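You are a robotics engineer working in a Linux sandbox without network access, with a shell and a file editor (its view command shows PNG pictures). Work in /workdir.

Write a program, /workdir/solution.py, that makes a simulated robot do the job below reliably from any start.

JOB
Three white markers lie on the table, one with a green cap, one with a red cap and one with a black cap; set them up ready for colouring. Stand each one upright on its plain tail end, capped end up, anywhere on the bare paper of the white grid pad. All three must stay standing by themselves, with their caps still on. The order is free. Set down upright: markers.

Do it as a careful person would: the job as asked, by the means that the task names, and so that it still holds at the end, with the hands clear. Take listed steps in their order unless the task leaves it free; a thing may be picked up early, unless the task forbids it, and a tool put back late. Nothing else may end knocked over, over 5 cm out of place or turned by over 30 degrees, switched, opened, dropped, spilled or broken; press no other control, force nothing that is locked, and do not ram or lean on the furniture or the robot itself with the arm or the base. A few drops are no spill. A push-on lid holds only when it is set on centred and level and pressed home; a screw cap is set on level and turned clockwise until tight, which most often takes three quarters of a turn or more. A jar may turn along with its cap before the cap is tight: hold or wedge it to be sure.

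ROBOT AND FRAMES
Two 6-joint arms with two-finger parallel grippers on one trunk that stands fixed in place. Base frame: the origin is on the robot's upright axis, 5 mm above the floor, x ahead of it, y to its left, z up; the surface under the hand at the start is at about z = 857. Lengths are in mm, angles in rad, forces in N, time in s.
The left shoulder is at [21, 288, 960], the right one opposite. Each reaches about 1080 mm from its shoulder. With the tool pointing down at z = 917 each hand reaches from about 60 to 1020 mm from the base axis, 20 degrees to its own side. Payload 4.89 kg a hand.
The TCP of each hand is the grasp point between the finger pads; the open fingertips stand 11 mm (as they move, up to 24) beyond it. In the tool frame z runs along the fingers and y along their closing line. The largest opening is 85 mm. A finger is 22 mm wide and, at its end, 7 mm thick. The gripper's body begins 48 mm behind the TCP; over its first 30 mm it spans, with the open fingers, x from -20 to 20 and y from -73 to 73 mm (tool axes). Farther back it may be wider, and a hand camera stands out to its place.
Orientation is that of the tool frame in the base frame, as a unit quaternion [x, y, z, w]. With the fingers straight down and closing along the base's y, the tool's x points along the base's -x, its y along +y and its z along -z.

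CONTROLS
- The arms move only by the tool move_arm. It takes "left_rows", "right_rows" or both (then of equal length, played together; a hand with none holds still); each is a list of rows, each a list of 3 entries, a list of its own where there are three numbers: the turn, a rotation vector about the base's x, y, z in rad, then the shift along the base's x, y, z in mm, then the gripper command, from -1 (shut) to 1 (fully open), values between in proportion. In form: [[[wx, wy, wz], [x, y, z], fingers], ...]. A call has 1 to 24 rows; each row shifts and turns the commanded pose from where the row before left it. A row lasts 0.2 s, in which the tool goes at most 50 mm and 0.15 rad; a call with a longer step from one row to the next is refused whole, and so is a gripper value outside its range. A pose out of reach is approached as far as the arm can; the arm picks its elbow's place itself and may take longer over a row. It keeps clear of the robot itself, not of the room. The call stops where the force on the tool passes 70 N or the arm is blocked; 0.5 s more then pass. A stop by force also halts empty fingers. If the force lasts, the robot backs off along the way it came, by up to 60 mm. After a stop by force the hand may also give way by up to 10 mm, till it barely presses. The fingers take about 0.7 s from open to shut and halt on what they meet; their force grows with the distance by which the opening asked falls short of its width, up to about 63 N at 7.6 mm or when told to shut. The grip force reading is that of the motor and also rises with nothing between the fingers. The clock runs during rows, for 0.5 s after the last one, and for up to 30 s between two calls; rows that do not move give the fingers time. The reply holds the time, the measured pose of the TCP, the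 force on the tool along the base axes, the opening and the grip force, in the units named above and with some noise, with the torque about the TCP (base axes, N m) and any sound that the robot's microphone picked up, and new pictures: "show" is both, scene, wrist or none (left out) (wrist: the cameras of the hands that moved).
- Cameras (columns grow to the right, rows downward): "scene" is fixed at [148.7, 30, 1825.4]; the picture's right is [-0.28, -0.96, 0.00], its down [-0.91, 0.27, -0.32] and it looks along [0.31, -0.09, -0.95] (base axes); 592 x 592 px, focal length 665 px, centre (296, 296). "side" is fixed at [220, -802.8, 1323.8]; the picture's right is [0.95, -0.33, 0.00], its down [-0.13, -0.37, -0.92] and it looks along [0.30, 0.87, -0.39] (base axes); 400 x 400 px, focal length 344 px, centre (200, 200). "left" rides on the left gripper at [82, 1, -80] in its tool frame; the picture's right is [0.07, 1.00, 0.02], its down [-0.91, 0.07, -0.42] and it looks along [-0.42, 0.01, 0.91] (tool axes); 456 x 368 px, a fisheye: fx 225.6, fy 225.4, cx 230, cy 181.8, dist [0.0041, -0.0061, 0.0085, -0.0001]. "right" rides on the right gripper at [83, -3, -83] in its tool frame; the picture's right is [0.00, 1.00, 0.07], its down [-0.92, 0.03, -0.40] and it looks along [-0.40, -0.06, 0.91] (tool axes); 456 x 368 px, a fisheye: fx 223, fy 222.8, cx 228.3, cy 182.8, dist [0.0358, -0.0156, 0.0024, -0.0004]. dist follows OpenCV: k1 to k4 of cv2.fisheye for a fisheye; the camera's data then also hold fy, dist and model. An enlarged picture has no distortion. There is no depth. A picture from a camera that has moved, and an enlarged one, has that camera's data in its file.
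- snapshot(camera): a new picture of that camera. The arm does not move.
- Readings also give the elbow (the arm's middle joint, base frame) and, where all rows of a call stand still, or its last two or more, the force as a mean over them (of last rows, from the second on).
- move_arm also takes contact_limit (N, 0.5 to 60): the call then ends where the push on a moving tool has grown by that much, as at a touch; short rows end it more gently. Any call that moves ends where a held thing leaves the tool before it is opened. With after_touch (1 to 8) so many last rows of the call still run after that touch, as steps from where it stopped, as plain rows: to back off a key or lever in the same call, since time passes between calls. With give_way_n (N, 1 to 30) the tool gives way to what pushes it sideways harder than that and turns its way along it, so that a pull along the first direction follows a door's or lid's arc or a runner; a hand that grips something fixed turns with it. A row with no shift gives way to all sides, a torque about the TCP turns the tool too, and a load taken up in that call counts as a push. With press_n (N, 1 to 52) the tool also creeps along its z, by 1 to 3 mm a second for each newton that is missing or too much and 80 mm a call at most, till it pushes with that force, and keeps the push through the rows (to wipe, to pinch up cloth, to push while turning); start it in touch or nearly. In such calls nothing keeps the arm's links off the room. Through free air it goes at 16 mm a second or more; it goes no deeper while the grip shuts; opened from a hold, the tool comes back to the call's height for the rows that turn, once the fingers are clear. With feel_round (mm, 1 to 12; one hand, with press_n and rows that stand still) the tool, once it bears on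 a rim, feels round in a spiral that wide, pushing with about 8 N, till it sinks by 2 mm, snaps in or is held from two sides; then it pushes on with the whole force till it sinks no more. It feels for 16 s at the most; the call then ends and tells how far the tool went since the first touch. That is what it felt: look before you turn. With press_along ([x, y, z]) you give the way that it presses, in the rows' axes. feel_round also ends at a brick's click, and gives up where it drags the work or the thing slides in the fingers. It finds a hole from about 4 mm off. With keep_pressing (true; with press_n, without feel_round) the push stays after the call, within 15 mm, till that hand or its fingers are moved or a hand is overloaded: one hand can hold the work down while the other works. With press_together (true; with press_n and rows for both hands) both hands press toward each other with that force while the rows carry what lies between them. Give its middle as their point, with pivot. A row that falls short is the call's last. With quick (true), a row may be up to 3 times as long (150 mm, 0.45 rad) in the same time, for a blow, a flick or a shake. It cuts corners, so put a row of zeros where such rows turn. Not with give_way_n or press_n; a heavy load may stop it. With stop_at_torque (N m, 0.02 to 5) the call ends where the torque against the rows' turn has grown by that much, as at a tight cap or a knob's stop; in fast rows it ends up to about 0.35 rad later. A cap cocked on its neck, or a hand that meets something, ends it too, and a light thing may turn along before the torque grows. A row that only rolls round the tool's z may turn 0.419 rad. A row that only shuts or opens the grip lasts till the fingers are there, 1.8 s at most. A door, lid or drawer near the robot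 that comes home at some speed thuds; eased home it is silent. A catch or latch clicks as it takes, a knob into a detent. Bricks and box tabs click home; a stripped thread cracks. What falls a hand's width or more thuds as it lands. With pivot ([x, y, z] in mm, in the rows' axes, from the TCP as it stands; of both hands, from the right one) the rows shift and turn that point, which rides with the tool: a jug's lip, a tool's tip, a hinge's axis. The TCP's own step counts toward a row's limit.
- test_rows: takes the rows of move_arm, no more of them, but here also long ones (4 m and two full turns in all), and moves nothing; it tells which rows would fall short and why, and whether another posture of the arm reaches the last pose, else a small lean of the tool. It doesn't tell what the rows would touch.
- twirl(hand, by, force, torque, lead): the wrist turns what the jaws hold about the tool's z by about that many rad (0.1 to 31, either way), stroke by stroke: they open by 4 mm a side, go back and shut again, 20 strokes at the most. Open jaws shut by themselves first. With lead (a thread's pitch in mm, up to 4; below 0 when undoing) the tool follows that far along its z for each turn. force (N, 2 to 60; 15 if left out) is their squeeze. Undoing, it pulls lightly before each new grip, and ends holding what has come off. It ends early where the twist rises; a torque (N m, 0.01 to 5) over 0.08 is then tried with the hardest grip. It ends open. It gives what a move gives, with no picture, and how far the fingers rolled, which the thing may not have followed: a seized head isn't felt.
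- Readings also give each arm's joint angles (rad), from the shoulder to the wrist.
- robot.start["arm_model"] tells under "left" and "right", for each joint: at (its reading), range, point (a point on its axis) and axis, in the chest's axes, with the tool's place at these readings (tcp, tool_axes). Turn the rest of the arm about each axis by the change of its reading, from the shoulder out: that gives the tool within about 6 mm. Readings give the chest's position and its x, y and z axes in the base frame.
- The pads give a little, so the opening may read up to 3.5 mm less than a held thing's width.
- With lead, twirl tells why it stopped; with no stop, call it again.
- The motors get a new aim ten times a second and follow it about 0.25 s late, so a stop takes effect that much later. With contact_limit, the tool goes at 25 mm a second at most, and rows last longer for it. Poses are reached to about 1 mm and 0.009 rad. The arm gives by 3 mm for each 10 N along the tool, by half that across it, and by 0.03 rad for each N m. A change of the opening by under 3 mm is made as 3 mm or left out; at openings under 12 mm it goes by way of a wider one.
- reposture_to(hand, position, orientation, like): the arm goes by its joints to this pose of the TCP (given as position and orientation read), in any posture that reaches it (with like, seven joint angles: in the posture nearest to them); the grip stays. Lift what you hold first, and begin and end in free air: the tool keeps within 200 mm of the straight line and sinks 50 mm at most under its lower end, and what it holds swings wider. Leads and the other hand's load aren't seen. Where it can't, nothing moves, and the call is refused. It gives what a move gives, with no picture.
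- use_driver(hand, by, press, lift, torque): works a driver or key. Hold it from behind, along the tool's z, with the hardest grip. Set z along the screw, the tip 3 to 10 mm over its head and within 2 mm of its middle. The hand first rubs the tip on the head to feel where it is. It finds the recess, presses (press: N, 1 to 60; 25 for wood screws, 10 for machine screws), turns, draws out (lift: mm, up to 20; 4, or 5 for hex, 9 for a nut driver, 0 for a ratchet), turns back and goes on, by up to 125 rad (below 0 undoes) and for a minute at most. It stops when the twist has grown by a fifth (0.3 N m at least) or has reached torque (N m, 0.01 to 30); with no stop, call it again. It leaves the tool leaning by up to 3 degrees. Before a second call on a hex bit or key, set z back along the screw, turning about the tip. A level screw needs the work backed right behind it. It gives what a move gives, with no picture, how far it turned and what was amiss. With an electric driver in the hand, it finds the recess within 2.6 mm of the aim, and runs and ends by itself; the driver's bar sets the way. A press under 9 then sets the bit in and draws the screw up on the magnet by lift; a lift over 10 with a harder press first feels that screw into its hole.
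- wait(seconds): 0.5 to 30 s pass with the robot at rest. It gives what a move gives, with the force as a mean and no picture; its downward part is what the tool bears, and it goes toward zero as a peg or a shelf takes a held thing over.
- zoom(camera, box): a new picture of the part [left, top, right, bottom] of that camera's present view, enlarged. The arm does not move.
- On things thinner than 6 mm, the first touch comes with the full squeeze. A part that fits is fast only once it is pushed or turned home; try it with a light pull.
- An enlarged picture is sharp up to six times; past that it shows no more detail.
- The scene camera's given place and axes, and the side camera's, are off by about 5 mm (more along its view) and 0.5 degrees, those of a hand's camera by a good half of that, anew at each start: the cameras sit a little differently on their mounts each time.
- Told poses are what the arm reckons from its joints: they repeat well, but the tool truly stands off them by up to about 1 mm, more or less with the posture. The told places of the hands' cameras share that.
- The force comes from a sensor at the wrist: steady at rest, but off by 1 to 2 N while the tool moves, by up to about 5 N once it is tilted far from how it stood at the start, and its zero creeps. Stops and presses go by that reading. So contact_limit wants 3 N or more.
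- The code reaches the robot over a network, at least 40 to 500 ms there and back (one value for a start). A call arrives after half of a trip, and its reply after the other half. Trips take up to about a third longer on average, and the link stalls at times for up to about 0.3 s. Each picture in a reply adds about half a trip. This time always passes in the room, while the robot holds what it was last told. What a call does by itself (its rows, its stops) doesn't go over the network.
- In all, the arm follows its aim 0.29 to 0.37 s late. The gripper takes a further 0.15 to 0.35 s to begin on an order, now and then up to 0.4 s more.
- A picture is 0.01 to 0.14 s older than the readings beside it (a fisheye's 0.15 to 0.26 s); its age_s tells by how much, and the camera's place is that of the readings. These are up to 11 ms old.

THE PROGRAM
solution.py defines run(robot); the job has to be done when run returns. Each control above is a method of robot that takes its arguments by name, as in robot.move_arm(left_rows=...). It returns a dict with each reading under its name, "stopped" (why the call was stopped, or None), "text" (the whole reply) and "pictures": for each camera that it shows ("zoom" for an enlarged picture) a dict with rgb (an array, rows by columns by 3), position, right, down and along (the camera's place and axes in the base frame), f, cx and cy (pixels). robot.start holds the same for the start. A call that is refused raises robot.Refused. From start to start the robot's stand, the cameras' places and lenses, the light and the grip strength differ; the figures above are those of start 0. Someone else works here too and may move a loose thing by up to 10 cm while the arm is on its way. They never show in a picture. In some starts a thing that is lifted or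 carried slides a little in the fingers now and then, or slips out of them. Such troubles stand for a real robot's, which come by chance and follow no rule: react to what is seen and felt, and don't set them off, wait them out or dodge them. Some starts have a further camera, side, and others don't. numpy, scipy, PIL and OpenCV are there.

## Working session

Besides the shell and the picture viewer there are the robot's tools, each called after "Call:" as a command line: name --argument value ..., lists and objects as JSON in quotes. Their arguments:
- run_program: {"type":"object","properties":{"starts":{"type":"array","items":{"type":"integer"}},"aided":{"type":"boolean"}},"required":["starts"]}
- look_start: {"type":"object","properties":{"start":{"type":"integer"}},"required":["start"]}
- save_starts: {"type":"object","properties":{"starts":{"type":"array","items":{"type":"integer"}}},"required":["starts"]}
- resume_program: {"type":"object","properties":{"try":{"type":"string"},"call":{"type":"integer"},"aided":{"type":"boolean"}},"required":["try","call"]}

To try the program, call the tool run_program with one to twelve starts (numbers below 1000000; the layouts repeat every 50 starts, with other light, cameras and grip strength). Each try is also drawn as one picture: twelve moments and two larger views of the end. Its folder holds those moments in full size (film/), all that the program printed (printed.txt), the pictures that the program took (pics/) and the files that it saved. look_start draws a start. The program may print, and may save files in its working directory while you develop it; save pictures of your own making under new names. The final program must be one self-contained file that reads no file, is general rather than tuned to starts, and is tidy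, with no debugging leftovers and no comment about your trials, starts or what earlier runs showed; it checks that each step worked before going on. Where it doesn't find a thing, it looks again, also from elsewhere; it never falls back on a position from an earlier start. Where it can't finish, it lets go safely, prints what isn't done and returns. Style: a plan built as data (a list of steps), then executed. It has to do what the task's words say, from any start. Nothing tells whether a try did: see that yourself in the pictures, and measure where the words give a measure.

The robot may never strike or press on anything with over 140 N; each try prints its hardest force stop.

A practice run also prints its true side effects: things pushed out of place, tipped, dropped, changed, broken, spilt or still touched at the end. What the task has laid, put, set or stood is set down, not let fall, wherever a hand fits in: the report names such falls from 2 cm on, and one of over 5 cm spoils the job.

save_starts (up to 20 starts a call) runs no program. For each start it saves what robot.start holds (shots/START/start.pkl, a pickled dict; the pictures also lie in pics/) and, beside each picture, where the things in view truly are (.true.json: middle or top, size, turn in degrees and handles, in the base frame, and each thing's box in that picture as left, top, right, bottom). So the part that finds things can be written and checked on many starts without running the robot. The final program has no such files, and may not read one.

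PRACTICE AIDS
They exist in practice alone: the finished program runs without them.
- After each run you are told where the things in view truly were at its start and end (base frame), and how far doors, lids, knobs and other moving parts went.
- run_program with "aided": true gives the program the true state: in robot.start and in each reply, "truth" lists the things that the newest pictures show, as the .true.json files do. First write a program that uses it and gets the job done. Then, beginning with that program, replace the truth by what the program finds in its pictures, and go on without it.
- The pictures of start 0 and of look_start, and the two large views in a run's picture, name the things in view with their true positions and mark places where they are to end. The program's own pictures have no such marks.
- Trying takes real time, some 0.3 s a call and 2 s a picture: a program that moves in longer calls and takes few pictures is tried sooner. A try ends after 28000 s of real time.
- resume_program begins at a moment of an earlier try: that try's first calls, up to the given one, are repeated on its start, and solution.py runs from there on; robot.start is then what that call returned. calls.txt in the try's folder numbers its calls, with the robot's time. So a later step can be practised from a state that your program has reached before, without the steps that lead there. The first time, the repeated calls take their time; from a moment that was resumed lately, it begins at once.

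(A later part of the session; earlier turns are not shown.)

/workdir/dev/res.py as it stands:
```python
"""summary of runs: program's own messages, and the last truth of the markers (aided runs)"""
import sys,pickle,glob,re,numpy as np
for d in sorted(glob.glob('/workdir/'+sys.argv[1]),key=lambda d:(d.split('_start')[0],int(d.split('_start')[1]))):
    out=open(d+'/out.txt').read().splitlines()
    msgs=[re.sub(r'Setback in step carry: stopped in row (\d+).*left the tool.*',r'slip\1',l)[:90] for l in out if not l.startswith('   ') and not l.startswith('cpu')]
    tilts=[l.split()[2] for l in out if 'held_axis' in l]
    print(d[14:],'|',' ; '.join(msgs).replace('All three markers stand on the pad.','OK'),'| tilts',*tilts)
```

Call:
run_program --starts '[1165,1216,1267,1318,1369,1420,1471,1522]' --aided true

```text
start 1165: the program ran to its end; ended at 245 s after 111 calls; force stops 0; side effects: none; picture: runs/011_start1165/film.png
truly, at the start (base frame, mm): green marker middle [378.0, -94.0, 768.0], turned 81.0 degrees; grid paper pad middle [646.0, 85.0, 766.0], turned -84.0 degrees; red marker middle [382.0, 199.0, 768.0], turned -98.0 degrees; black marker middle [393.0, 45.0, 768.0], turned -102.0 degrees; garden stamp case middle [562.0, 458.0, 767.0], turned -82.0 degrees; green marker cap middle [432.0, -106.0, 768.0], turned 84.0 degrees; tea stamp case spine middle [699.0, 295.0, 775.0], turned to -0.0 degrees (shut 0.0, open 90.0); moth stamp middle [725.0, 489.0, 765.0], turned -86.0 degrees; garden stamp case spine middle [552.0, 531.0, 765.0], turned to 90.0 degrees (shut 0.0, open 90.0); desk mat middle [667.0, 544.0, 763.0], turned -84.0 degrees; month stamp case spine middle [730.0, 5.0, 775.0], turned to -0.0 degrees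 (shut 0.0, open 90.0); best-wishes stamp middle [770.0, 492.0, 765.0], turned -86.0 degrees; tea stamp case sleeve middle [706.0, 231.0, 782.0], turned to -0.0 degrees (shut 0.0, open 5.0); daisy stamp sheet middle [772.0, 492.0, 764.0], turned -86.0 degrees; tea stamp case lid middle [707.0, 226.0, 780.0], turned to -0.0 degrees (shut 0.0, open 90.0); round greeting stamp middle [631.0, -333.0, 769.0], turned 96.0 degrees
truly, at the end (base frame, mm): green marker middle [718.0, -68.0, 831.0], turned -15.0 degrees; grid paper pad middle [646.0, 85.0, 766.0], turned -84.0 degrees; red marker middle [544.0, 239.0, 831.0], turned 23.0 degrees; black marker middle [571.0, 45.0, 831.0], turned 150.0 degrees; red marker cap middle [544.0, 239.0, 887.0], turned 23.0 degrees; garden stamp case middle [562.0, 458.0, 767.0], turned -82.0 degrees; garden stamp case spine middle [552.0, 531.0, 765.0], turned to 90.0 degrees (shut 0.0, open 90.0); red ink pad lid middle [607.0, -503.0, 776.0], turned to -0.0 degrees (shut 0.0, open 118.0); red ink pad middle [608.0, -503.0, 768.0], turned -74.0 degrees; stamp positioner lid middle [629.0, -348.0, 773.0], turned to -0.0 degrees (shut 0.0, open 174.0); round greeting stamp middle [631.0, -333.0, 769.0], turned 96.0 degrees; stamp positioner middle [637.0, -347.0, 767.0], turned -84.0 degrees; garden stamp case sleeve middle [543.0, 603.0, 764.0], turned to -0.0 degrees (shut 0.0, open 5.0); garden stamp case lid middle [542.0, 608.0, 766.0], turned to 90.0 degrees (shut 0.0, open 90.0); desk mat middle [667.0, 544.0, 763.0], turned -84.0 degrees; black ink cube lid middle [720.0, -471.0, 779.0], turned -79.0 degrees
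truly, parts that move: tea stamp case spine turns from 0 (shut) to 90 (open) degrees: -0 at the start, -0 to -0 on the way, -0 at the end; garden stamp case spine turns from 0 (shut) to 90 (open) degrees: 90 at the start, 90 to 90 on the way, 90 at the end; month stamp case spine turns from 0 (shut) to 90 (open) degrees: -0 at the start, -0 to -0 on the way, -0 at the end; tea stamp case sleeve turns from 0 (shut) to 5 (open) degrees: -0 at the start, -0 to -0 on the way, -0 at the end; tea stamp case lid turns from 0 (shut) to 90 (open) degrees: -0 at the start, -0 to -0 on the way, -0 at the end; stamp positioner lid turns from 0 (shut) to 174 (open) degrees: -0 at the start, -0 to -0 on the way, -0 at the end; garden stamp case sleeve turns from 0 (shut) to 5 (open) degrees: -0 at the start, -0 to -0 on the way, -0 at the end; garden stamp case lid turns from 0 (shut) to 90 (open) degrees: 90 at the start, 90 to 90 on the way, 90 at the end

start 1216: the program ran to its end; ended at 335 s after 116 calls; force stops 0; side effects: marker red was dropped, not set down; picture: runs/011_start1216/film.png
truly, at the start (base frame, mm): green marker middle [679.0, 68.0, 741.0], turned 91.0 degrees; grid paper pad middle [936.0, 44.0, 738.0], turned -94.0 degrees; red marker middle [666.0, -126.0, 741.0], turned 80.0 degrees; black marker middle [692.0, 160.0, 741.0], turned 91.0 degrees; black marker cap middle [745.0, 158.0, 741.0], turned 94.0 degrees; green marker cap middle [733.0, 66.0, 741.0], turned 94.0 degrees; red marker cap middle [718.0, -137.0, 741.0], turned 83.0 degrees; garden stamp case middle [921.0, 415.0, 740.0], turned -93.0 degrees; stamp positioner lid middle [844.0, -366.0, 745.0], turned to -0.0 degrees (shut 0.0, open 174.0);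 round greeting stamp middle [849.0, -352.0, 742.0], turned 86.0 degrees; stamp positioner middle [852.0, -366.0, 740.0], turned -94.0 degrees; garden stamp case spine middle [925.0, 486.0, 738.0], turned to 90.0 degrees (shut 0.0, open 90.0)
truly, at the end (base frame, mm): green marker middle [908.0, 81.0, 747.0], turned 111.0 degrees; grid paper pad middle [936.0, 44.0, 738.0], turned -94.0 degrees; red marker middle [833.0, 23.0, 747.0], turned -82.0 degrees; black marker middle [878.0, -107.0, 802.0], turned 150.0 degrees
truly, parts that move: stamp positioner lid turns from 0 (shut) to 174 (open) degrees: -0 at the start, -0 to -0 on the way, -0 at the end; garden stamp case spine turns from 0 (shut) to 90 (open) degrees: 90 at the start, 90 to 90 on the way, 90 at the end; tea stamp case spine turns from 0 (shut) to 90 (open) degrees: -0 at the start, -0 to -0 on the way, -0 at the end; tea stamp case sleeve turns from 0 (shut) to 5 (open) degrees: -0 at the start, -0 to -0 on the way, -0 at the end; tea stamp case lid turns from 0 (shut) to 90 (open) degrees: -0 at the start, -0 to -0 on the way, -0 at the end; garden stamp case sleeve turns from 0 (shut) to 5 (open) degrees: -0 at the start, -0 to -0 on the way, -0 at the end; month stamp case spine turns from 0 (shut) to 90 (open) degrees: -0 at the start, -0 to -0 on the way, -0 at the end; month stamp case sleeve turns from 0 (shut) to 5 (open) degrees: 0 at the start, 0 to 0 on the way, 0 at the end

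start 1267: the program ran to its end; ended at 286 s after 129 calls; force stops 0; side effects: none; picture: runs/011_start1267/film.png
truly, at the start (base frame, mm): green marker middle [497.0, 160.0, 849.0], turned 75.0 degrees; grid paper pad middle [760.0, 4.0, 846.0], turned -96.0 degrees; red marker middle [460.0, -160.0, 849.0], turned -101.0 degrees; black marker middle [483.0, -9.0, 849.0], turned -82.0 degrees; tumbler middle [565.0, 427.0, 893.0], turned -158.0 degrees; round greeting stamp middle [645.0, -441.0, 850.0], turned 84.0 degrees; month stamp case spine middle [832.0, -102.0, 857.0], turned to -0.0 degrees (shut 0.0, open 90.0); stamp positioner lid middle [640.0, -457.0, 854.0], turned to -0.0 degrees (shut 0.0, open 174.0); stamp positioner middle [648.0, -457.0, 848.0], turned -96.0 degrees; green marker cap middle [555.0, 141.0, 849.0], turned 79.0 degrees; garden stamp case middle [759.0, 424.0, 848.0], turned -95.0 degrees; apple stamp middle [870.0, -74.0, 860.0], turned 43.0 degrees; kite stamp middle [906.0, -112.0, 860.0], turned 43.0 degrees; season stamp sheet middle [884.0, -54.0, 861.0], turned 43.0 degrees; month stamp case middle [885.0, -53.0, 861.0], turned 43.0 degrees; month stamp sheet middle [883.0, -55.0, 852.0], turned -137.0 degrees
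truly, at the end (base frame, mm): green marker middle [684.0, 198.0, 919.0], turned -150.0 degrees; grid paper pad middle [760.0, 4.0, 846.0], turned -96.0 degrees; red marker middle [636.0, -153.0, 919.0], turned -15.0 degrees; black marker middle [654.0, -58.0, 919.0], turned 118.0 degrees; tumbler middle [565.0, 427.0, 893.0], turned -158.0 degrees; stamp positioner lid middle [640.0, -457.0, 854.0], turned to -0.0 degrees (shut 0.0, open 174.0); round greeting stamp middle [645.0, -441.0, 850.0], turned 84.0 degrees; stamp positioner middle [648.0, -457.0, 848.0], turned -96.0 degrees; green marker cap middle [684.0, 198.0, 979.0], turned -150.0 degrees; red marker cap middle [636.0, -153.0, 979.0], turned -15.0 degrees; red ink pad lid middle [578.0, -616.0, 858.0], turned to -0.0 degrees (shut 0.0, open 118.0); red ink pad middle [580.0, -616.0, 849.0], turned -86.0 degrees; garden stamp case middle [759.0, 424.0, 848.0], turned -95.0 degrees; garden stamp case spine middle [766.0, 505.0, 846.0], turned to 90.0 degrees (shut 0.0, open 90.0); black ink cube lid middle [752.0, -588.0, 861.0], turned -107.0 degrees; black marker cap middle [654.0, -58.0, 979.0], turned 118.0 degrees
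truly, parts that move: month stamp case spine turns from 0 (shut) to 90 (open) degrees: -0 at the start, -0 to -0 on the way, -0 at the end; stamp positioner lid turns from 0 (shut) to 174 (open) degrees: -0 at the start, -0 to -0 on the way, -0 at the end; red ink pad lid turns from 0 (shut) to 118 (open) degrees: -0 at the start, -0 to -0 on the way, -0 at the end; garden stamp case spine turns from 0 (shut) to 90 (open) degrees: 90 at the start, 90 to 90 on the way, 90 at the end; tea stamp case lid turns from 0 (shut) to 90 (open) degrees: -0 at the start, -0 to -0 on the way, -0 at the end; tea stamp case sleeve turns from 0 (shut) to 5 (open) degrees: -0 at the start, -0 to -0 on the way, -0 at the end; month stamp case sleeve turns from 0 (shut) to 5 (open) degrees: 0 at the start, 0 to 0 on the way, 0 at the end; month stamp case lid turns from 0 (shut) to 90 (open) degrees: -0 at the start, -0 to -0 on the way, -0 at the end

start 1318: the program ran to its end; ended at 354 s after 154 calls; force stops 0; side effects: none; picture: runs/011_start1318/film.png
truly, at the start (base frame, mm): green marker middle [491.0, -39.0, 760.0], turned 91.0 degrees; grid paper pad middle [766.0, 35.0, 756.0], turned -85.0 degrees; red marker middle [487.0, 115.0, 760.0], turned 102.0 degrees; black marker middle [496.0, -142.0, 760.0], turned 80.0 degrees; black marker cap middle [553.0, -155.0, 759.0], turned 84.0 degrees; tea stamp case sleeve middle [833.0, 189.0, 773.0], turned to -0.0 degrees (shut 0.0, open 5.0); red marker cap middle [545.0, 124.0, 759.0], turned 105.0 degrees; tea stamp case spine middle [826.0, 257.0, 766.0], turned to -0.0 degrees (shut 0.0, open 90.0); tea stamp case lid middle [833.0, 184.0, 771.0], turned to -0.0 degrees (shut 0.0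, open 90.0); tea stamp case middle [833.0, 188.0, 762.0], turned -85.0 degrees; green marker cap middle [550.0, -41.0, 759.0], turned 94.0 degrees; garden stamp case middle [683.0, 434.0, 758.0], turned -83.0 degrees; round greeting stamp middle [744.0, -411.0, 760.0], turned 95.0 degrees; gift tag stamp middle [867.0, 49.0, 763.0], turned -126.0 degrees; stamp positioner lid middle [741.0, -427.0, 764.0], turned to -0.0 degrees (shut 0.0, open 174.0); stamp positioner middle [749.0, -426.0, 758.0], turned -85.0 degrees
truly, at the end (base frame, mm): green marker middle [669.0, 54.0, 826.0], turned 46.0 degrees; grid paper pad middle [766.0, 35.0, 756.0], turned -85.0 degrees; red marker middle [653.0, 200.0, 826.0], turned -31.0 degrees; black marker middle [687.0, -121.0, 826.0], turned -15.0 degrees; red marker cap middle [653.0, 200.0, 885.0], turned -31.0 degrees; garden stamp case middle [683.0, 434.0, 758.0], turned -83.0 degrees; garden stamp case spine middle [674.0, 512.0, 756.0], turned to 90.0 degrees (shut 0.0, open 90.0); garden stamp case sleeve middle [664.0, 588.0, 755.0], turned to -0.0 degrees (shut 0.0, open 5.0); garden stamp case lid middle [664.0, 593.0, 757.0], turned to 90.0 degrees (shut 0.0, open 90.0); stamp positioner lid middle [741.0, -427.0, 764.0], turned to -0.0 degrees (shut 0.0, open 174.0); round greeting stamp middle [744.0, -411.0, 760.0], turned 95.0 degrees; black marker cap middle [687.0, -121.0, 885.0], turned -15.0 degrees; stamp positioner middle [749.0, -426.0, 758.0], turned -85.0 degrees; red ink pad lid middle [728.0, -592.0, 768.0], turned to -0.0 degrees (shut 0.0, open 118.0); red ink pad middle [729.0, -591.0, 759.0], turned -24.0 degrees
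truly, parts that move: tea stamp case sleeve turns from 0 (shut) to 5 (open) degrees: -0 at the start, -0 to -0 on the way, -0 at the end; tea stamp case spine turns from 0 (shut) to 90 (open) degrees: -0 at the start, -0 to -0 on the way, -0 at the end; tea stamp case lid turns from 0 (shut) to 90 (open) degrees: -0 at the start, -0 to -0 on the way, -0 at the end; stamp positioner lid turns from 0 (shut) to 174 (open) degrees: -0 at the start, -0 to -0 on the way, -0 at the end; garden stamp case spine turns from 0 (shut) to 90 (open) degrees: 90 at the start, 90 to 90 on the way, 90 at the end; garden stamp case sleeve turns from 0 (shut) to 5 (open) degrees: -0 at the start, -0 to -0 on the way, -0 at the end; garden stamp case lid turns from 0 (shut) to 90 (open) degrees: 90 at the start, 90 to 90 on the way, 90 at the end; red ink pad lid turns from 0 (shut) to 118 (open) degrees: -0 at the start, -0 to -0 on the way, -0 at the end

start 1369: the program ran to its end; ended at 227 s after 95 calls; force stops 0; side effects: none; picture: runs/011_start1369/film.png
truly, at the start (base frame, mm): green marker middle [380.0, -251.0, 764.0], turned 65.0 degrees; grid paper pad middle [690.0, -77.0, 761.0], turned -95.0 degrees; red marker middle [417.0, 74.0, 764.0], turned 81.0 degrees; black marker middle [396.0, -57.0, 764.0], turned 103.0 degrees; round greeting stamp middle [585.0, -529.0, 765.0], turned 85.0 degrees; stamp positioner lid middle [580.0, -545.0, 769.0], turned to -0.0 degrees (shut 0.0, open 174.0); stamp positioner middle [588.0, -545.0, 763.0], turned -95.0 degrees; red marker cap middle [476.0, 61.0, 764.0], turned 83.0 degrees; test print card middle [778.0, -561.0, 757.0], its own corners [[701.0, -523.0, 757.0], [724.0, -628.0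, 757.0], [854.0, -599.0, 757.0], [832.0, -495.0, 757.0]], 100% lying open; green marker cap middle [434.0, -279.0, 764.0], turned 68.0 degrees; black ink cube lid middle [699.0, -664.0, 776.0], turned -45.0 degrees; black ink cube middle [699.0, -664.0, 766.0], turned -45.0 degrees; black marker cap middle [456.0, -46.0, 764.0], turned 106.0 degrees; red ink pad lid middle [524.0, -706.0, 773.0], turned to -0.0 degrees (shut 0.0, open 118.0); red ink pad middle [525.0, -707.0, 764.0], turned -96.0 degrees; tea stamp case sleeve middle [786.0, 69.0, 778.0], turned to -0.0 degrees (shut 0.0, open 5.0)
truly, at the end (base frame, mm): green marker middle [669.0, -201.0, 833.0], turned 149.0 degrees; grid paper pad middle [690.0, -77.0, 761.0], turned -95.0 degrees; red marker middle [601.0, 118.0, 833.0], turned 29.0 degrees; black marker middle [594.0, -45.0, 833.0], turned 15.0 degrees; tumbler middle [486.0, 449.0, 802.0], turned 123.0 degrees; stamp positioner lid middle [580.0, -545.0, 769.0], turned to -0.0 degrees (shut 0.0, open 174.0); round greeting stamp middle [585.0, -529.0, 765.0], turned 85.0 degrees; green marker cap middle [669.0, -201.0, 894.0], turned 149.0 degrees; stamp positioner middle [588.0, -545.0, 763.0], turned -95.0 degrees; red marker cap middle [601.0, 118.0, 894.0], turned 29.0 degrees; garden stamp case spine middle [682.0, 429.0, 760.0], turned to 90.0 degrees (shut 0.0, open 90.0); garden stamp case middle [677.0, 347.0, 763.0], turned -93.0 degrees; garden stamp case lid middle [687.0, 514.0, 762.0], turned to 90.0 degrees (shut 0.0, open 90.0); garden stamp case sleeve middle [687.0, 509.0, 759.0], turned to -0.0 degrees (shut 0.0, open 5.0); red ink pad lid middle [524.0, -706.0, 773.0], turned to -0.0 degrees (shut 0.0, open 118.0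); red ink pad middle [525.0, -707.0, 764.0], turned -96.0 degrees
truly, parts that move: stamp positioner lid turns from 0 (shut) to 174 (open) degrees: -0 at the start, -0 to -0 on the way, -0 at the end; red ink pad lid turns from 0 (shut) to 118 (open) degrees: -0 at the start, -0 to -0 on the way, -0 at the end; tea stamp case sleeve turns from 0 (shut) to 5 (open) degrees: -0 at the start, -0 to -0 on the way, -0 at the end; month stamp case spine turns from 0 (shut) to 90 (open) degrees: -0 at the start, -0 to -0 on the way, -0 at the end; garden stamp case spine turns from 0 (shut) to 90 (open) degrees: 90 at the start, 90 to 90 on the way, 90 at the end; garden stamp case lid turns from 0 (shut) to 90 (open) degrees: 90 at the start, 90 to 90 on the way, 90 at the end; garden stamp case sleeve turns from 0 (shut) to 5 (open) degrees: -0 at the start, -0 to -0 on the way, -0 at the end; tea stamp case lid turns from 0 (shut) to 90 (open) degrees: -0 at the start, -0 to -0 on the way, -0 at the end

start 1420: the program ran to its end; ended at 281 s after 124 calls; force stops 0; side effects: none; picture: runs/011_start1420/film.png
truly, at the start (base frame, mm): green marker middle [405.0, 25.0, 875.0], turned -97.0 degrees; grid paper pad middle [696.0, 55.0, 872.0], turned -91.0 degrees; red marker middle [428.0, 189.0, 875.0], turned -103.0 degrees; black marker middle [383.0, -122.0, 875.0], turned 83.0 degrees; garden stamp case middle [655.0, 480.0, 874.0], turned -89.0 degrees; black marker cap middle [444.0, -133.0, 875.0], turned 86.0 degrees; tea stamp case spine middle [784.0, 280.0, 883.0], turned to -0.0 degrees (shut 0.0, open 90.0); tea stamp case sleeve middle [783.0, 208.0, 890.0], turned to -0.0 degrees (shut 0.0, open 5.0); tea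 stamp case lid middle [783.0, 203.0, 888.0], turned to -0.0 degrees (shut 0.0, open 90.0); garden stamp case spine middle [654.0, 562.0, 871.0], turned to 90.0 degrees (shut 0.0, open 90.0); tea stamp case middle [783.0, 207.0, 879.0], turned -91.0 degrees; red marker cap middle [369.0, 206.0, 875.0], turned -100.0 degrees; month stamp case spine middle [779.0, -45.0, 883.0], turned to -0.0 degrees (shut 0.0, open 90.0); moth stamp middle [839.0, 491.0, 872.0], turned -93.0 degrees; desk mat middle [783.0, 560.0, 869.0], turned -91.0 degrees; green marker cap middle [344.0, 36.0, 875.0], turned -94.0 degrees
truly, at the end (base frame, mm): green marker middle [589.0, -7.0, 946.0], turned -166.0 degrees; grid paper pad middle [696.0, 55.0, 872.0], turned -91.0 degrees; red marker middle [607.0, 185.0, 946.0], turned 120.0 degrees; black marker middle [591.0, -134.0, 946.0], turned 44.0 degrees; red marker cap middle [607.0, 185.0, 1007.0], turned 120.0 degrees; stamp positioner lid middle [618.0, -422.0, 880.0], turned to -0.0 degrees (shut 0.0, open 174.0); round greeting stamp middle [622.0, -406.0, 876.0], turned 89.0 degrees; stamp positioner middle [626.0, -422.0, 874.0], turned -91.0 degrees; black marker cap middle [591.0, -134.0, 1007.0], turned 44.0 degrees; red ink pad lid middle [586.0, -592.0, 884.0], turned to -0.0 degrees (shut 0.0, open 118.0); garden stamp case middle [655.0, 480.0, 874.0], turned -89.0 degrees; red ink pad middle [588.0, -591.0, 875.0], turned -88.0 degrees; garden stamp case spine middle [654.0, 562.0, 871.0], turned to 90.0 degrees (shut 0.0, open 90.0); black ink cube lid middle [724.0, -553.0, 887.0], turned -83.0 degrees; black ink cube middle [724.0, -553.0, 877.0], turned -83.0 degrees; garden stamp case sleeve middle [654.0,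 643.0, 871.0], turned to -0.0 degrees (shut 0.0, open 5.0)
truly, parts that move: tea stamp case spine turns from 0 (shut) to 90 (open) degrees: -0 at the start, -0 to -0 on the way, -0 at the end; tea stamp case sleeve turns from 0 (shut) to 5 (open) degrees: -0 at the start, -0 to -0 on the way, -0 at the end; tea stamp case lid turns from 0 (shut) to 90 (open) degrees: -0 at the start, -0 to -0 on the way, -0 at the end; garden stamp case spine turns from 0 (shut) to 90 (open) degrees: 90 at the start, 90 to 90 on the way, 90 at the end; month stamp case spine turns from 0 (shut) to 90 (open) degrees: -0 at the start, -0 to -0 on the way, -0 at the end; stamp positioner lid turns from 0 (shut) to 174 (open) degrees: -0 at the start, -0 to -0 on the way, -0 at the end; garden stamp case sleeve turns from 0 (shut) to 5 (open) degrees: -0 at the start, -0 to -0 on the way, -0 at the end; garden stamp case lid turns from 0 (shut) to 90 (open) degrees: 90 at the start, 90 to 90 on the way, 90 at the end

start 1471: the program ran to its end; ended at 397 s after 154 calls; force stops 0; side effects: none; picture: runs/011_start1471/film.png
truly, at the start (base frame, mm): green marker middle [387.0, -150.0, 861.0], turned 77.0 degrees; grid paper pad middle [672.0, -13.0, 859.0], turned -95.0 degrees; red marker middle [398.0, 155.0, 861.0], turned 74.0 degrees; black marker middle [400.0, -3.0, 861.0], turned 103.0 degrees; green marker cap middle [444.0, -166.0, 861.0], turned 80.0 degrees; month stamp case spine middle [746.0, -117.0, 869.0], turned to -0.0 degrees (shut 0.0, open 90.0); round greeting stamp middle [569.0, -456.0, 862.0], turned 85.0 degrees; red marker cap middle [454.0, 134.0, 861.0], turned 77.0 degrees; stamp positioner lid middle [564.0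, -471.0, 866.0], turned to -0.0 degrees (shut 0.0, open 174.0); season stamp sheet middle [795.0, -68.0, 873.0], turned 44.0 degrees; month stamp case middle [796.0, -67.0, 873.0], turned 44.0 degrees; stamp positioner middle [572.0, -472.0, 860.0], turned -95.0 degrees; garden stamp case middle [661.0, 401.0, 860.0], turned -93.0 degrees; month stamp sheet middle [795.0, -69.0, 864.0], turned -136.0 degrees; cardstock liner middle [795.0, -69.0, 862.0], turned -136.0 degrees; month stamp case sleeve middle [796.0, -68.0, 861.0], turned to 0.0 degrees (shut 0.0, open 5.0)
truly, at the end (base frame, mm): green marker middle [567.0, -123.0, 930.0], turned -135.0 degrees; grid paper pad middle [672.0, -13.0, 859.0], turned -95.0 degrees; red marker middle [733.0, -191.0, 930.0], turned 134.0 degrees; black marker middle [585.0, 53.0, 930.0], turned -122.0 degrees; stamp positioner lid middle [564.0, -471.0, 866.0], turned to -0.0 degrees (shut 0.0, open 174.0); round greeting stamp middle [569.0, -456.0, 862.0], turned 85.0 degrees; stamp positioner middle [572.0, -472.0, 860.0], turned -95.0 degrees; green marker cap middle [567.0, -123.0, 990.0], turned -135.0 degrees; red ink pad lid middle [518.0, -631.0, 870.0], turned to -0.0 degrees (shut 0.0, open 118.0); garden stamp case middle [661.0, 401.0, 860.0], turned -93.0 degrees; red ink pad middle [519.0, -631.0, 861.0], turned -92.0 degrees; garden stamp case spine middle [666.0, 481.0, 858.0], turned to 90.0 degrees (shut 0.0, open 90.0); garden stamp case sleeve middle [671.0, 560.0, 857.0], turned to -0.0 degrees (shut 0.0, open 5.0); garden stamp case lid middle [671.0, 565.0, 859.0], turned to 90.0 degrees (shut 0.0, open 90.0); red marker cap middle [733.0, -191.0, 990.0], turned 134.0 degrees; black ink cube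 lid middle [678.0, -595.0, 873.0], turned -102.0 degrees
truly, parts that move: month stamp case spine turns from 0 (shut) to 90 (open) degrees: -0 at the start, -0 to -0 on the way, -0 at the end; stamp positioner lid turns from 0 (shut) to 174 (open) degrees: -0 at the start, -0 to -0 on the way, -0 at the end; month stamp case sleeve turns from 0 (shut) to 5 (open) degrees: 0 at the start, 0 to 0 on the way, 0 at the end; month stamp case lid turns from 0 (shut) to 90 (open) degrees: -0 at the start, -0 to -0 on the way, -0 at the end; garden stamp case spine turns from 0 (shut) to 90 (open) degrees: 90 at the start, 90 to 90 on the way, 90 at the end; red ink pad lid turns from 0 (shut) to 118 (open) degrees: -0 at the start, -0 to -0 on the way, -0 at the end; garden stamp case sleeve turns from 0 (shut) to 5 (open) degrees: -0 at the start, -0 to -0 on the way, -0 at the end; garden stamp case lid turns from 0 (shut) to 90 (open) degrees: 90 at the start, 90 to 90 on the way, 90 at the end

start 1522: the program ran to its end; ended at 310 s after 122 calls; force stops 0; side effects: none; picture: runs/011_start1522/film.png
truly, at the start (base frame, mm): green marker middle [542.0, -30.0, 761.0], turned 102.0 degrees; grid paper pad middle [798.0, 28.0, 759.0], turned -87.0 degrees; red marker middle [549.0, -165.0, 761.0], turned 103.0 degrees; black marker middle [536.0, 159.0, 761.0], turned 99.0 degrees; red marker cap middle [602.0, -156.0, 761.0], turned 106.0 degrees; tumbler middle [588.0, -344.0, 800.0], turned 36.0 degrees; green marker cap middle [595.0, -21.0, 761.0], turned 106.0 degrees; black marker cap middle [589.0, 165.0, 761.0], turned 102.0 degrees; round greeting stamp middle [758.0, -378.0, 762.0], turned 93.0 degrees; stamp positioner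 lid middle [755.0, -392.0, 765.0], turned to -0.0 degrees (shut 0.0, open 174.0); stamp positioner middle [763.0, -392.0, 760.0], turned -87.0 degrees; garden stamp case middle [740.0, 395.0, 760.0], turned -86.0 degrees; month stamp case spine middle [875.0, -55.0, 768.0], turned to -0.0 degrees (shut 0.0, open 90.0); garden stamp case spine middle [735.0, 467.0, 758.0], turned to 90.0 degrees (shut 0.0, open 90.0); apple stamp middle [905.0, -26.0, 770.0], turned 52.0 degrees; tea stamp case spine middle [863.0, 228.0, 768.0], turned to -0.0 degrees (shut 0.0, open 90.0)
truly, at the end (base frame, mm): green marker middle [722.0, 36.0, 823.0], turned -59.0 degrees; grid paper pad middle [798.0, 28.0, 759.0], turned -87.0 degrees; red marker middle [772.0, -121.0, 767.0], turned 94.0 degrees; black marker middle [705.0, 134.0, 823.0], turned -165.0 degrees; tumbler middle [588.0, -344.0, 800.0], turned 36.0 degrees; garden stamp case spine middle [735.0, 467.0, 758.0], turned to 90.0 degrees (shut 0.0, open 90.0); garden stamp case middle [740.0, 395.0, 760.0], turned -86.0 degrees; red ink pad lid middle [733.0, -541.0, 769.0], turned to -0.0 degrees (shut 0.0, open 118.0); stamp positioner lid middle [755.0, -392.0, 765.0], turned to -0.0 degrees (shut 0.0, open 174.0); black marker cap middle [705.0, 134.0, 876.0], turned -165.0 degrees; garden stamp case lid middle [729.0, 542.0, 759.0], turned to 90.0 degrees (shut 0.0, open 90.0); garden stamp case sleeve middle [730.0, 537.0, 757.0], turned to -0.0 degrees (shut 0.0, open 5.0); red ink pad middle [734.0, -541.0, 761.0], turned -90.0 degrees; round greeting stamp middle [758.0, -378.0, 762.0], turned 93.0 degrees; stamp positioner middle [763.0, -392.0, 760.0], turned -87.0 degrees
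truly, parts that move: stamp positioner lid turns from 0 (shut) to 174 (open) degrees: -0 at the start, -0 to -0 on the way, -0 at the end; month stamp case spine turns from 0 (shut) to 90 (open) degrees: -0 at the start, -0 to -0 on the way, -0 at the end; garden stamp case spine turns from 0 (shut) to 90 (open) degrees: 90 at the start, 90 to 90 on the way, 90 at the end; tea stamp case spine turns from 0 (shut) to 90 (open) degrees: -0 at the start, -0 to -0 on the way, -0 at the end; garden stamp case lid turns from 0 (shut) to 90 (open) degrees: 90 at the start, 90 to 90 on the way, 90 at the end; garden stamp case sleeve turns from 0 (shut) to 5 (open) degrees: -0 at the start, -0 to -0 on the way, -0 at the end; red ink pad lid turns from 0 (shut) to 118 (open) degrees: -0 at the start, -0 to -0 on the way, -0 at the end; month stamp case sleeve turns from 0 (shut) to 5 (open) degrees: 0 at the start, 0 to 0 on the way, 0 at the end
```

```bash
cd /workdir && python dev/res.py 'runs/011*' | head -150; wc -l src/*.py
```

```text
011_start1165 | INJECT drop 22 32 ; Setback in step carry: injected ; INJECT lean 11 ; Setback in step let_go: the green marker is not seen standing ; OK | tilts 0.7 3.0 1.2 1.0 1.2
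011_start1216 | INJECT lean 11 ; Setback in step let_go: the green marker is not seen standing ; Setback in step reach_for: there is no safe way to stand it up ; Setback in step reach_for: there is no safe way to stand it up ; Setback in step reach_for: there is no safe way to stand it up ; Setback in step reach_for: there is no safe way to stand it up ; Setback in step reach_for: there is no safe way to stand it up ; Setback in step reach_for: there is no safe way to stand it up ; Setback in step reach_for: there is no safe way to stand it up ; Setback in step reach_for: there is no safe way to stand it up ; Setback in step reach_for: there is no safe way to stand it up ; INJECT lean -9 ; Setback in step let_go: the black marker is not seen standing ; INJECT drop 12 22 ; Setback in step carry: injected ; Setback in step reach_for: there is no safe way to stand it up ; Setback in step reach_for: there is no safe way to stand it up ; Setback in step reach_for: there is no safe way to stand it up ; Setback in step reach_for: there is no safe way to stand it up ; Setback in step reach_for: there is no safe way to stand it up ; Setback in step reach_for: there is no safe way to stand it up ; Setback in step reach_for: there is no safe way to stand it up ; Setback in step reach_for: there is no safe way to stand it up ; Setback in step reach_for: there is no safe way to stand it up ; Not done: the green marker is not standing; the red marker is not standing | tilts 1.3 1.8 1.7
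011_start1267 | INJECT drop 10 23 ; Setback in step carry: injected ; INJECT lean -9 ; Setback in step let_go: the green marker is not seen standing ; INJECT drop 18 35 ; Setback in step carry: injected ; OK | tilts 0.9 1.3 1.6 0.1
011_start1318 | INJECT drop 12 20 ; Setback in step carry: injected ; slip9 ; slip8 ; slip5 ; slip8 ; slip5 ; OK | tilts 0.4 0.3 2.7 0.8
011_start1369 | INJECT lean -9 ; Setback in step let_go: the green marker is not seen standing ; OK | tilts 2.4 1.7 0.9 2.8 1.4
011_start1420 | slip7 ; slip4 ; slip5 ; OK | tilts 2.8 1.0 4.0 1.0 1.6
011_start1471 | INJECT drop 12 20 ; Setback in step carry: injected ; slip9 ; slip11 ; INJECT drop 12 20 ; Setback in step carry: injected ; INJECT lean 11 ; Setback in step let_go: the red marker is not seen standing ; OK | tilts 2.5 0.9 3.1 0.9 1.4 9.0 1.1
011_start1522 | INJECT lean -9 ; Setback in step let_go: the green marker is not seen standing ; INJECT lean 11 ; Setback in step let_go: the black marker is not seen standing ; INJECT lean 11 ; Setback in step let_go: the red marker is not seen standing ; Setback in step reach_for: there is no safe way to stand it up ; Setback in step reach_for: there is no safe way to stand it up ; Setback in step reach_for: there is no safe way to stand it up ; Setback in step reach_for: there is no safe way to stand it up ; Setback in step reach_for: there is no safe way to stand it up ; Setback in step reach_for: there is no safe way to stand it up ; Setback in step reach_for: there is no safe way to stand it up ; Setback in step reach_for: there is no safe way to stand it up ; Setback in step reach_for: there is no safe way to stand it up ; Not done: the red marker is not standing | tilts 0.5 0.9 0.8 0.9 0.5
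   86 src/00_head.py
  128 src/10_geometry.py
   66 src/20_view.py
   72 src/25_desk.py
  125 src/30_markers.py
  100 src/40_arm.py
  173 src/50_plan.py
  242 src/60_job.py
  992 total
```

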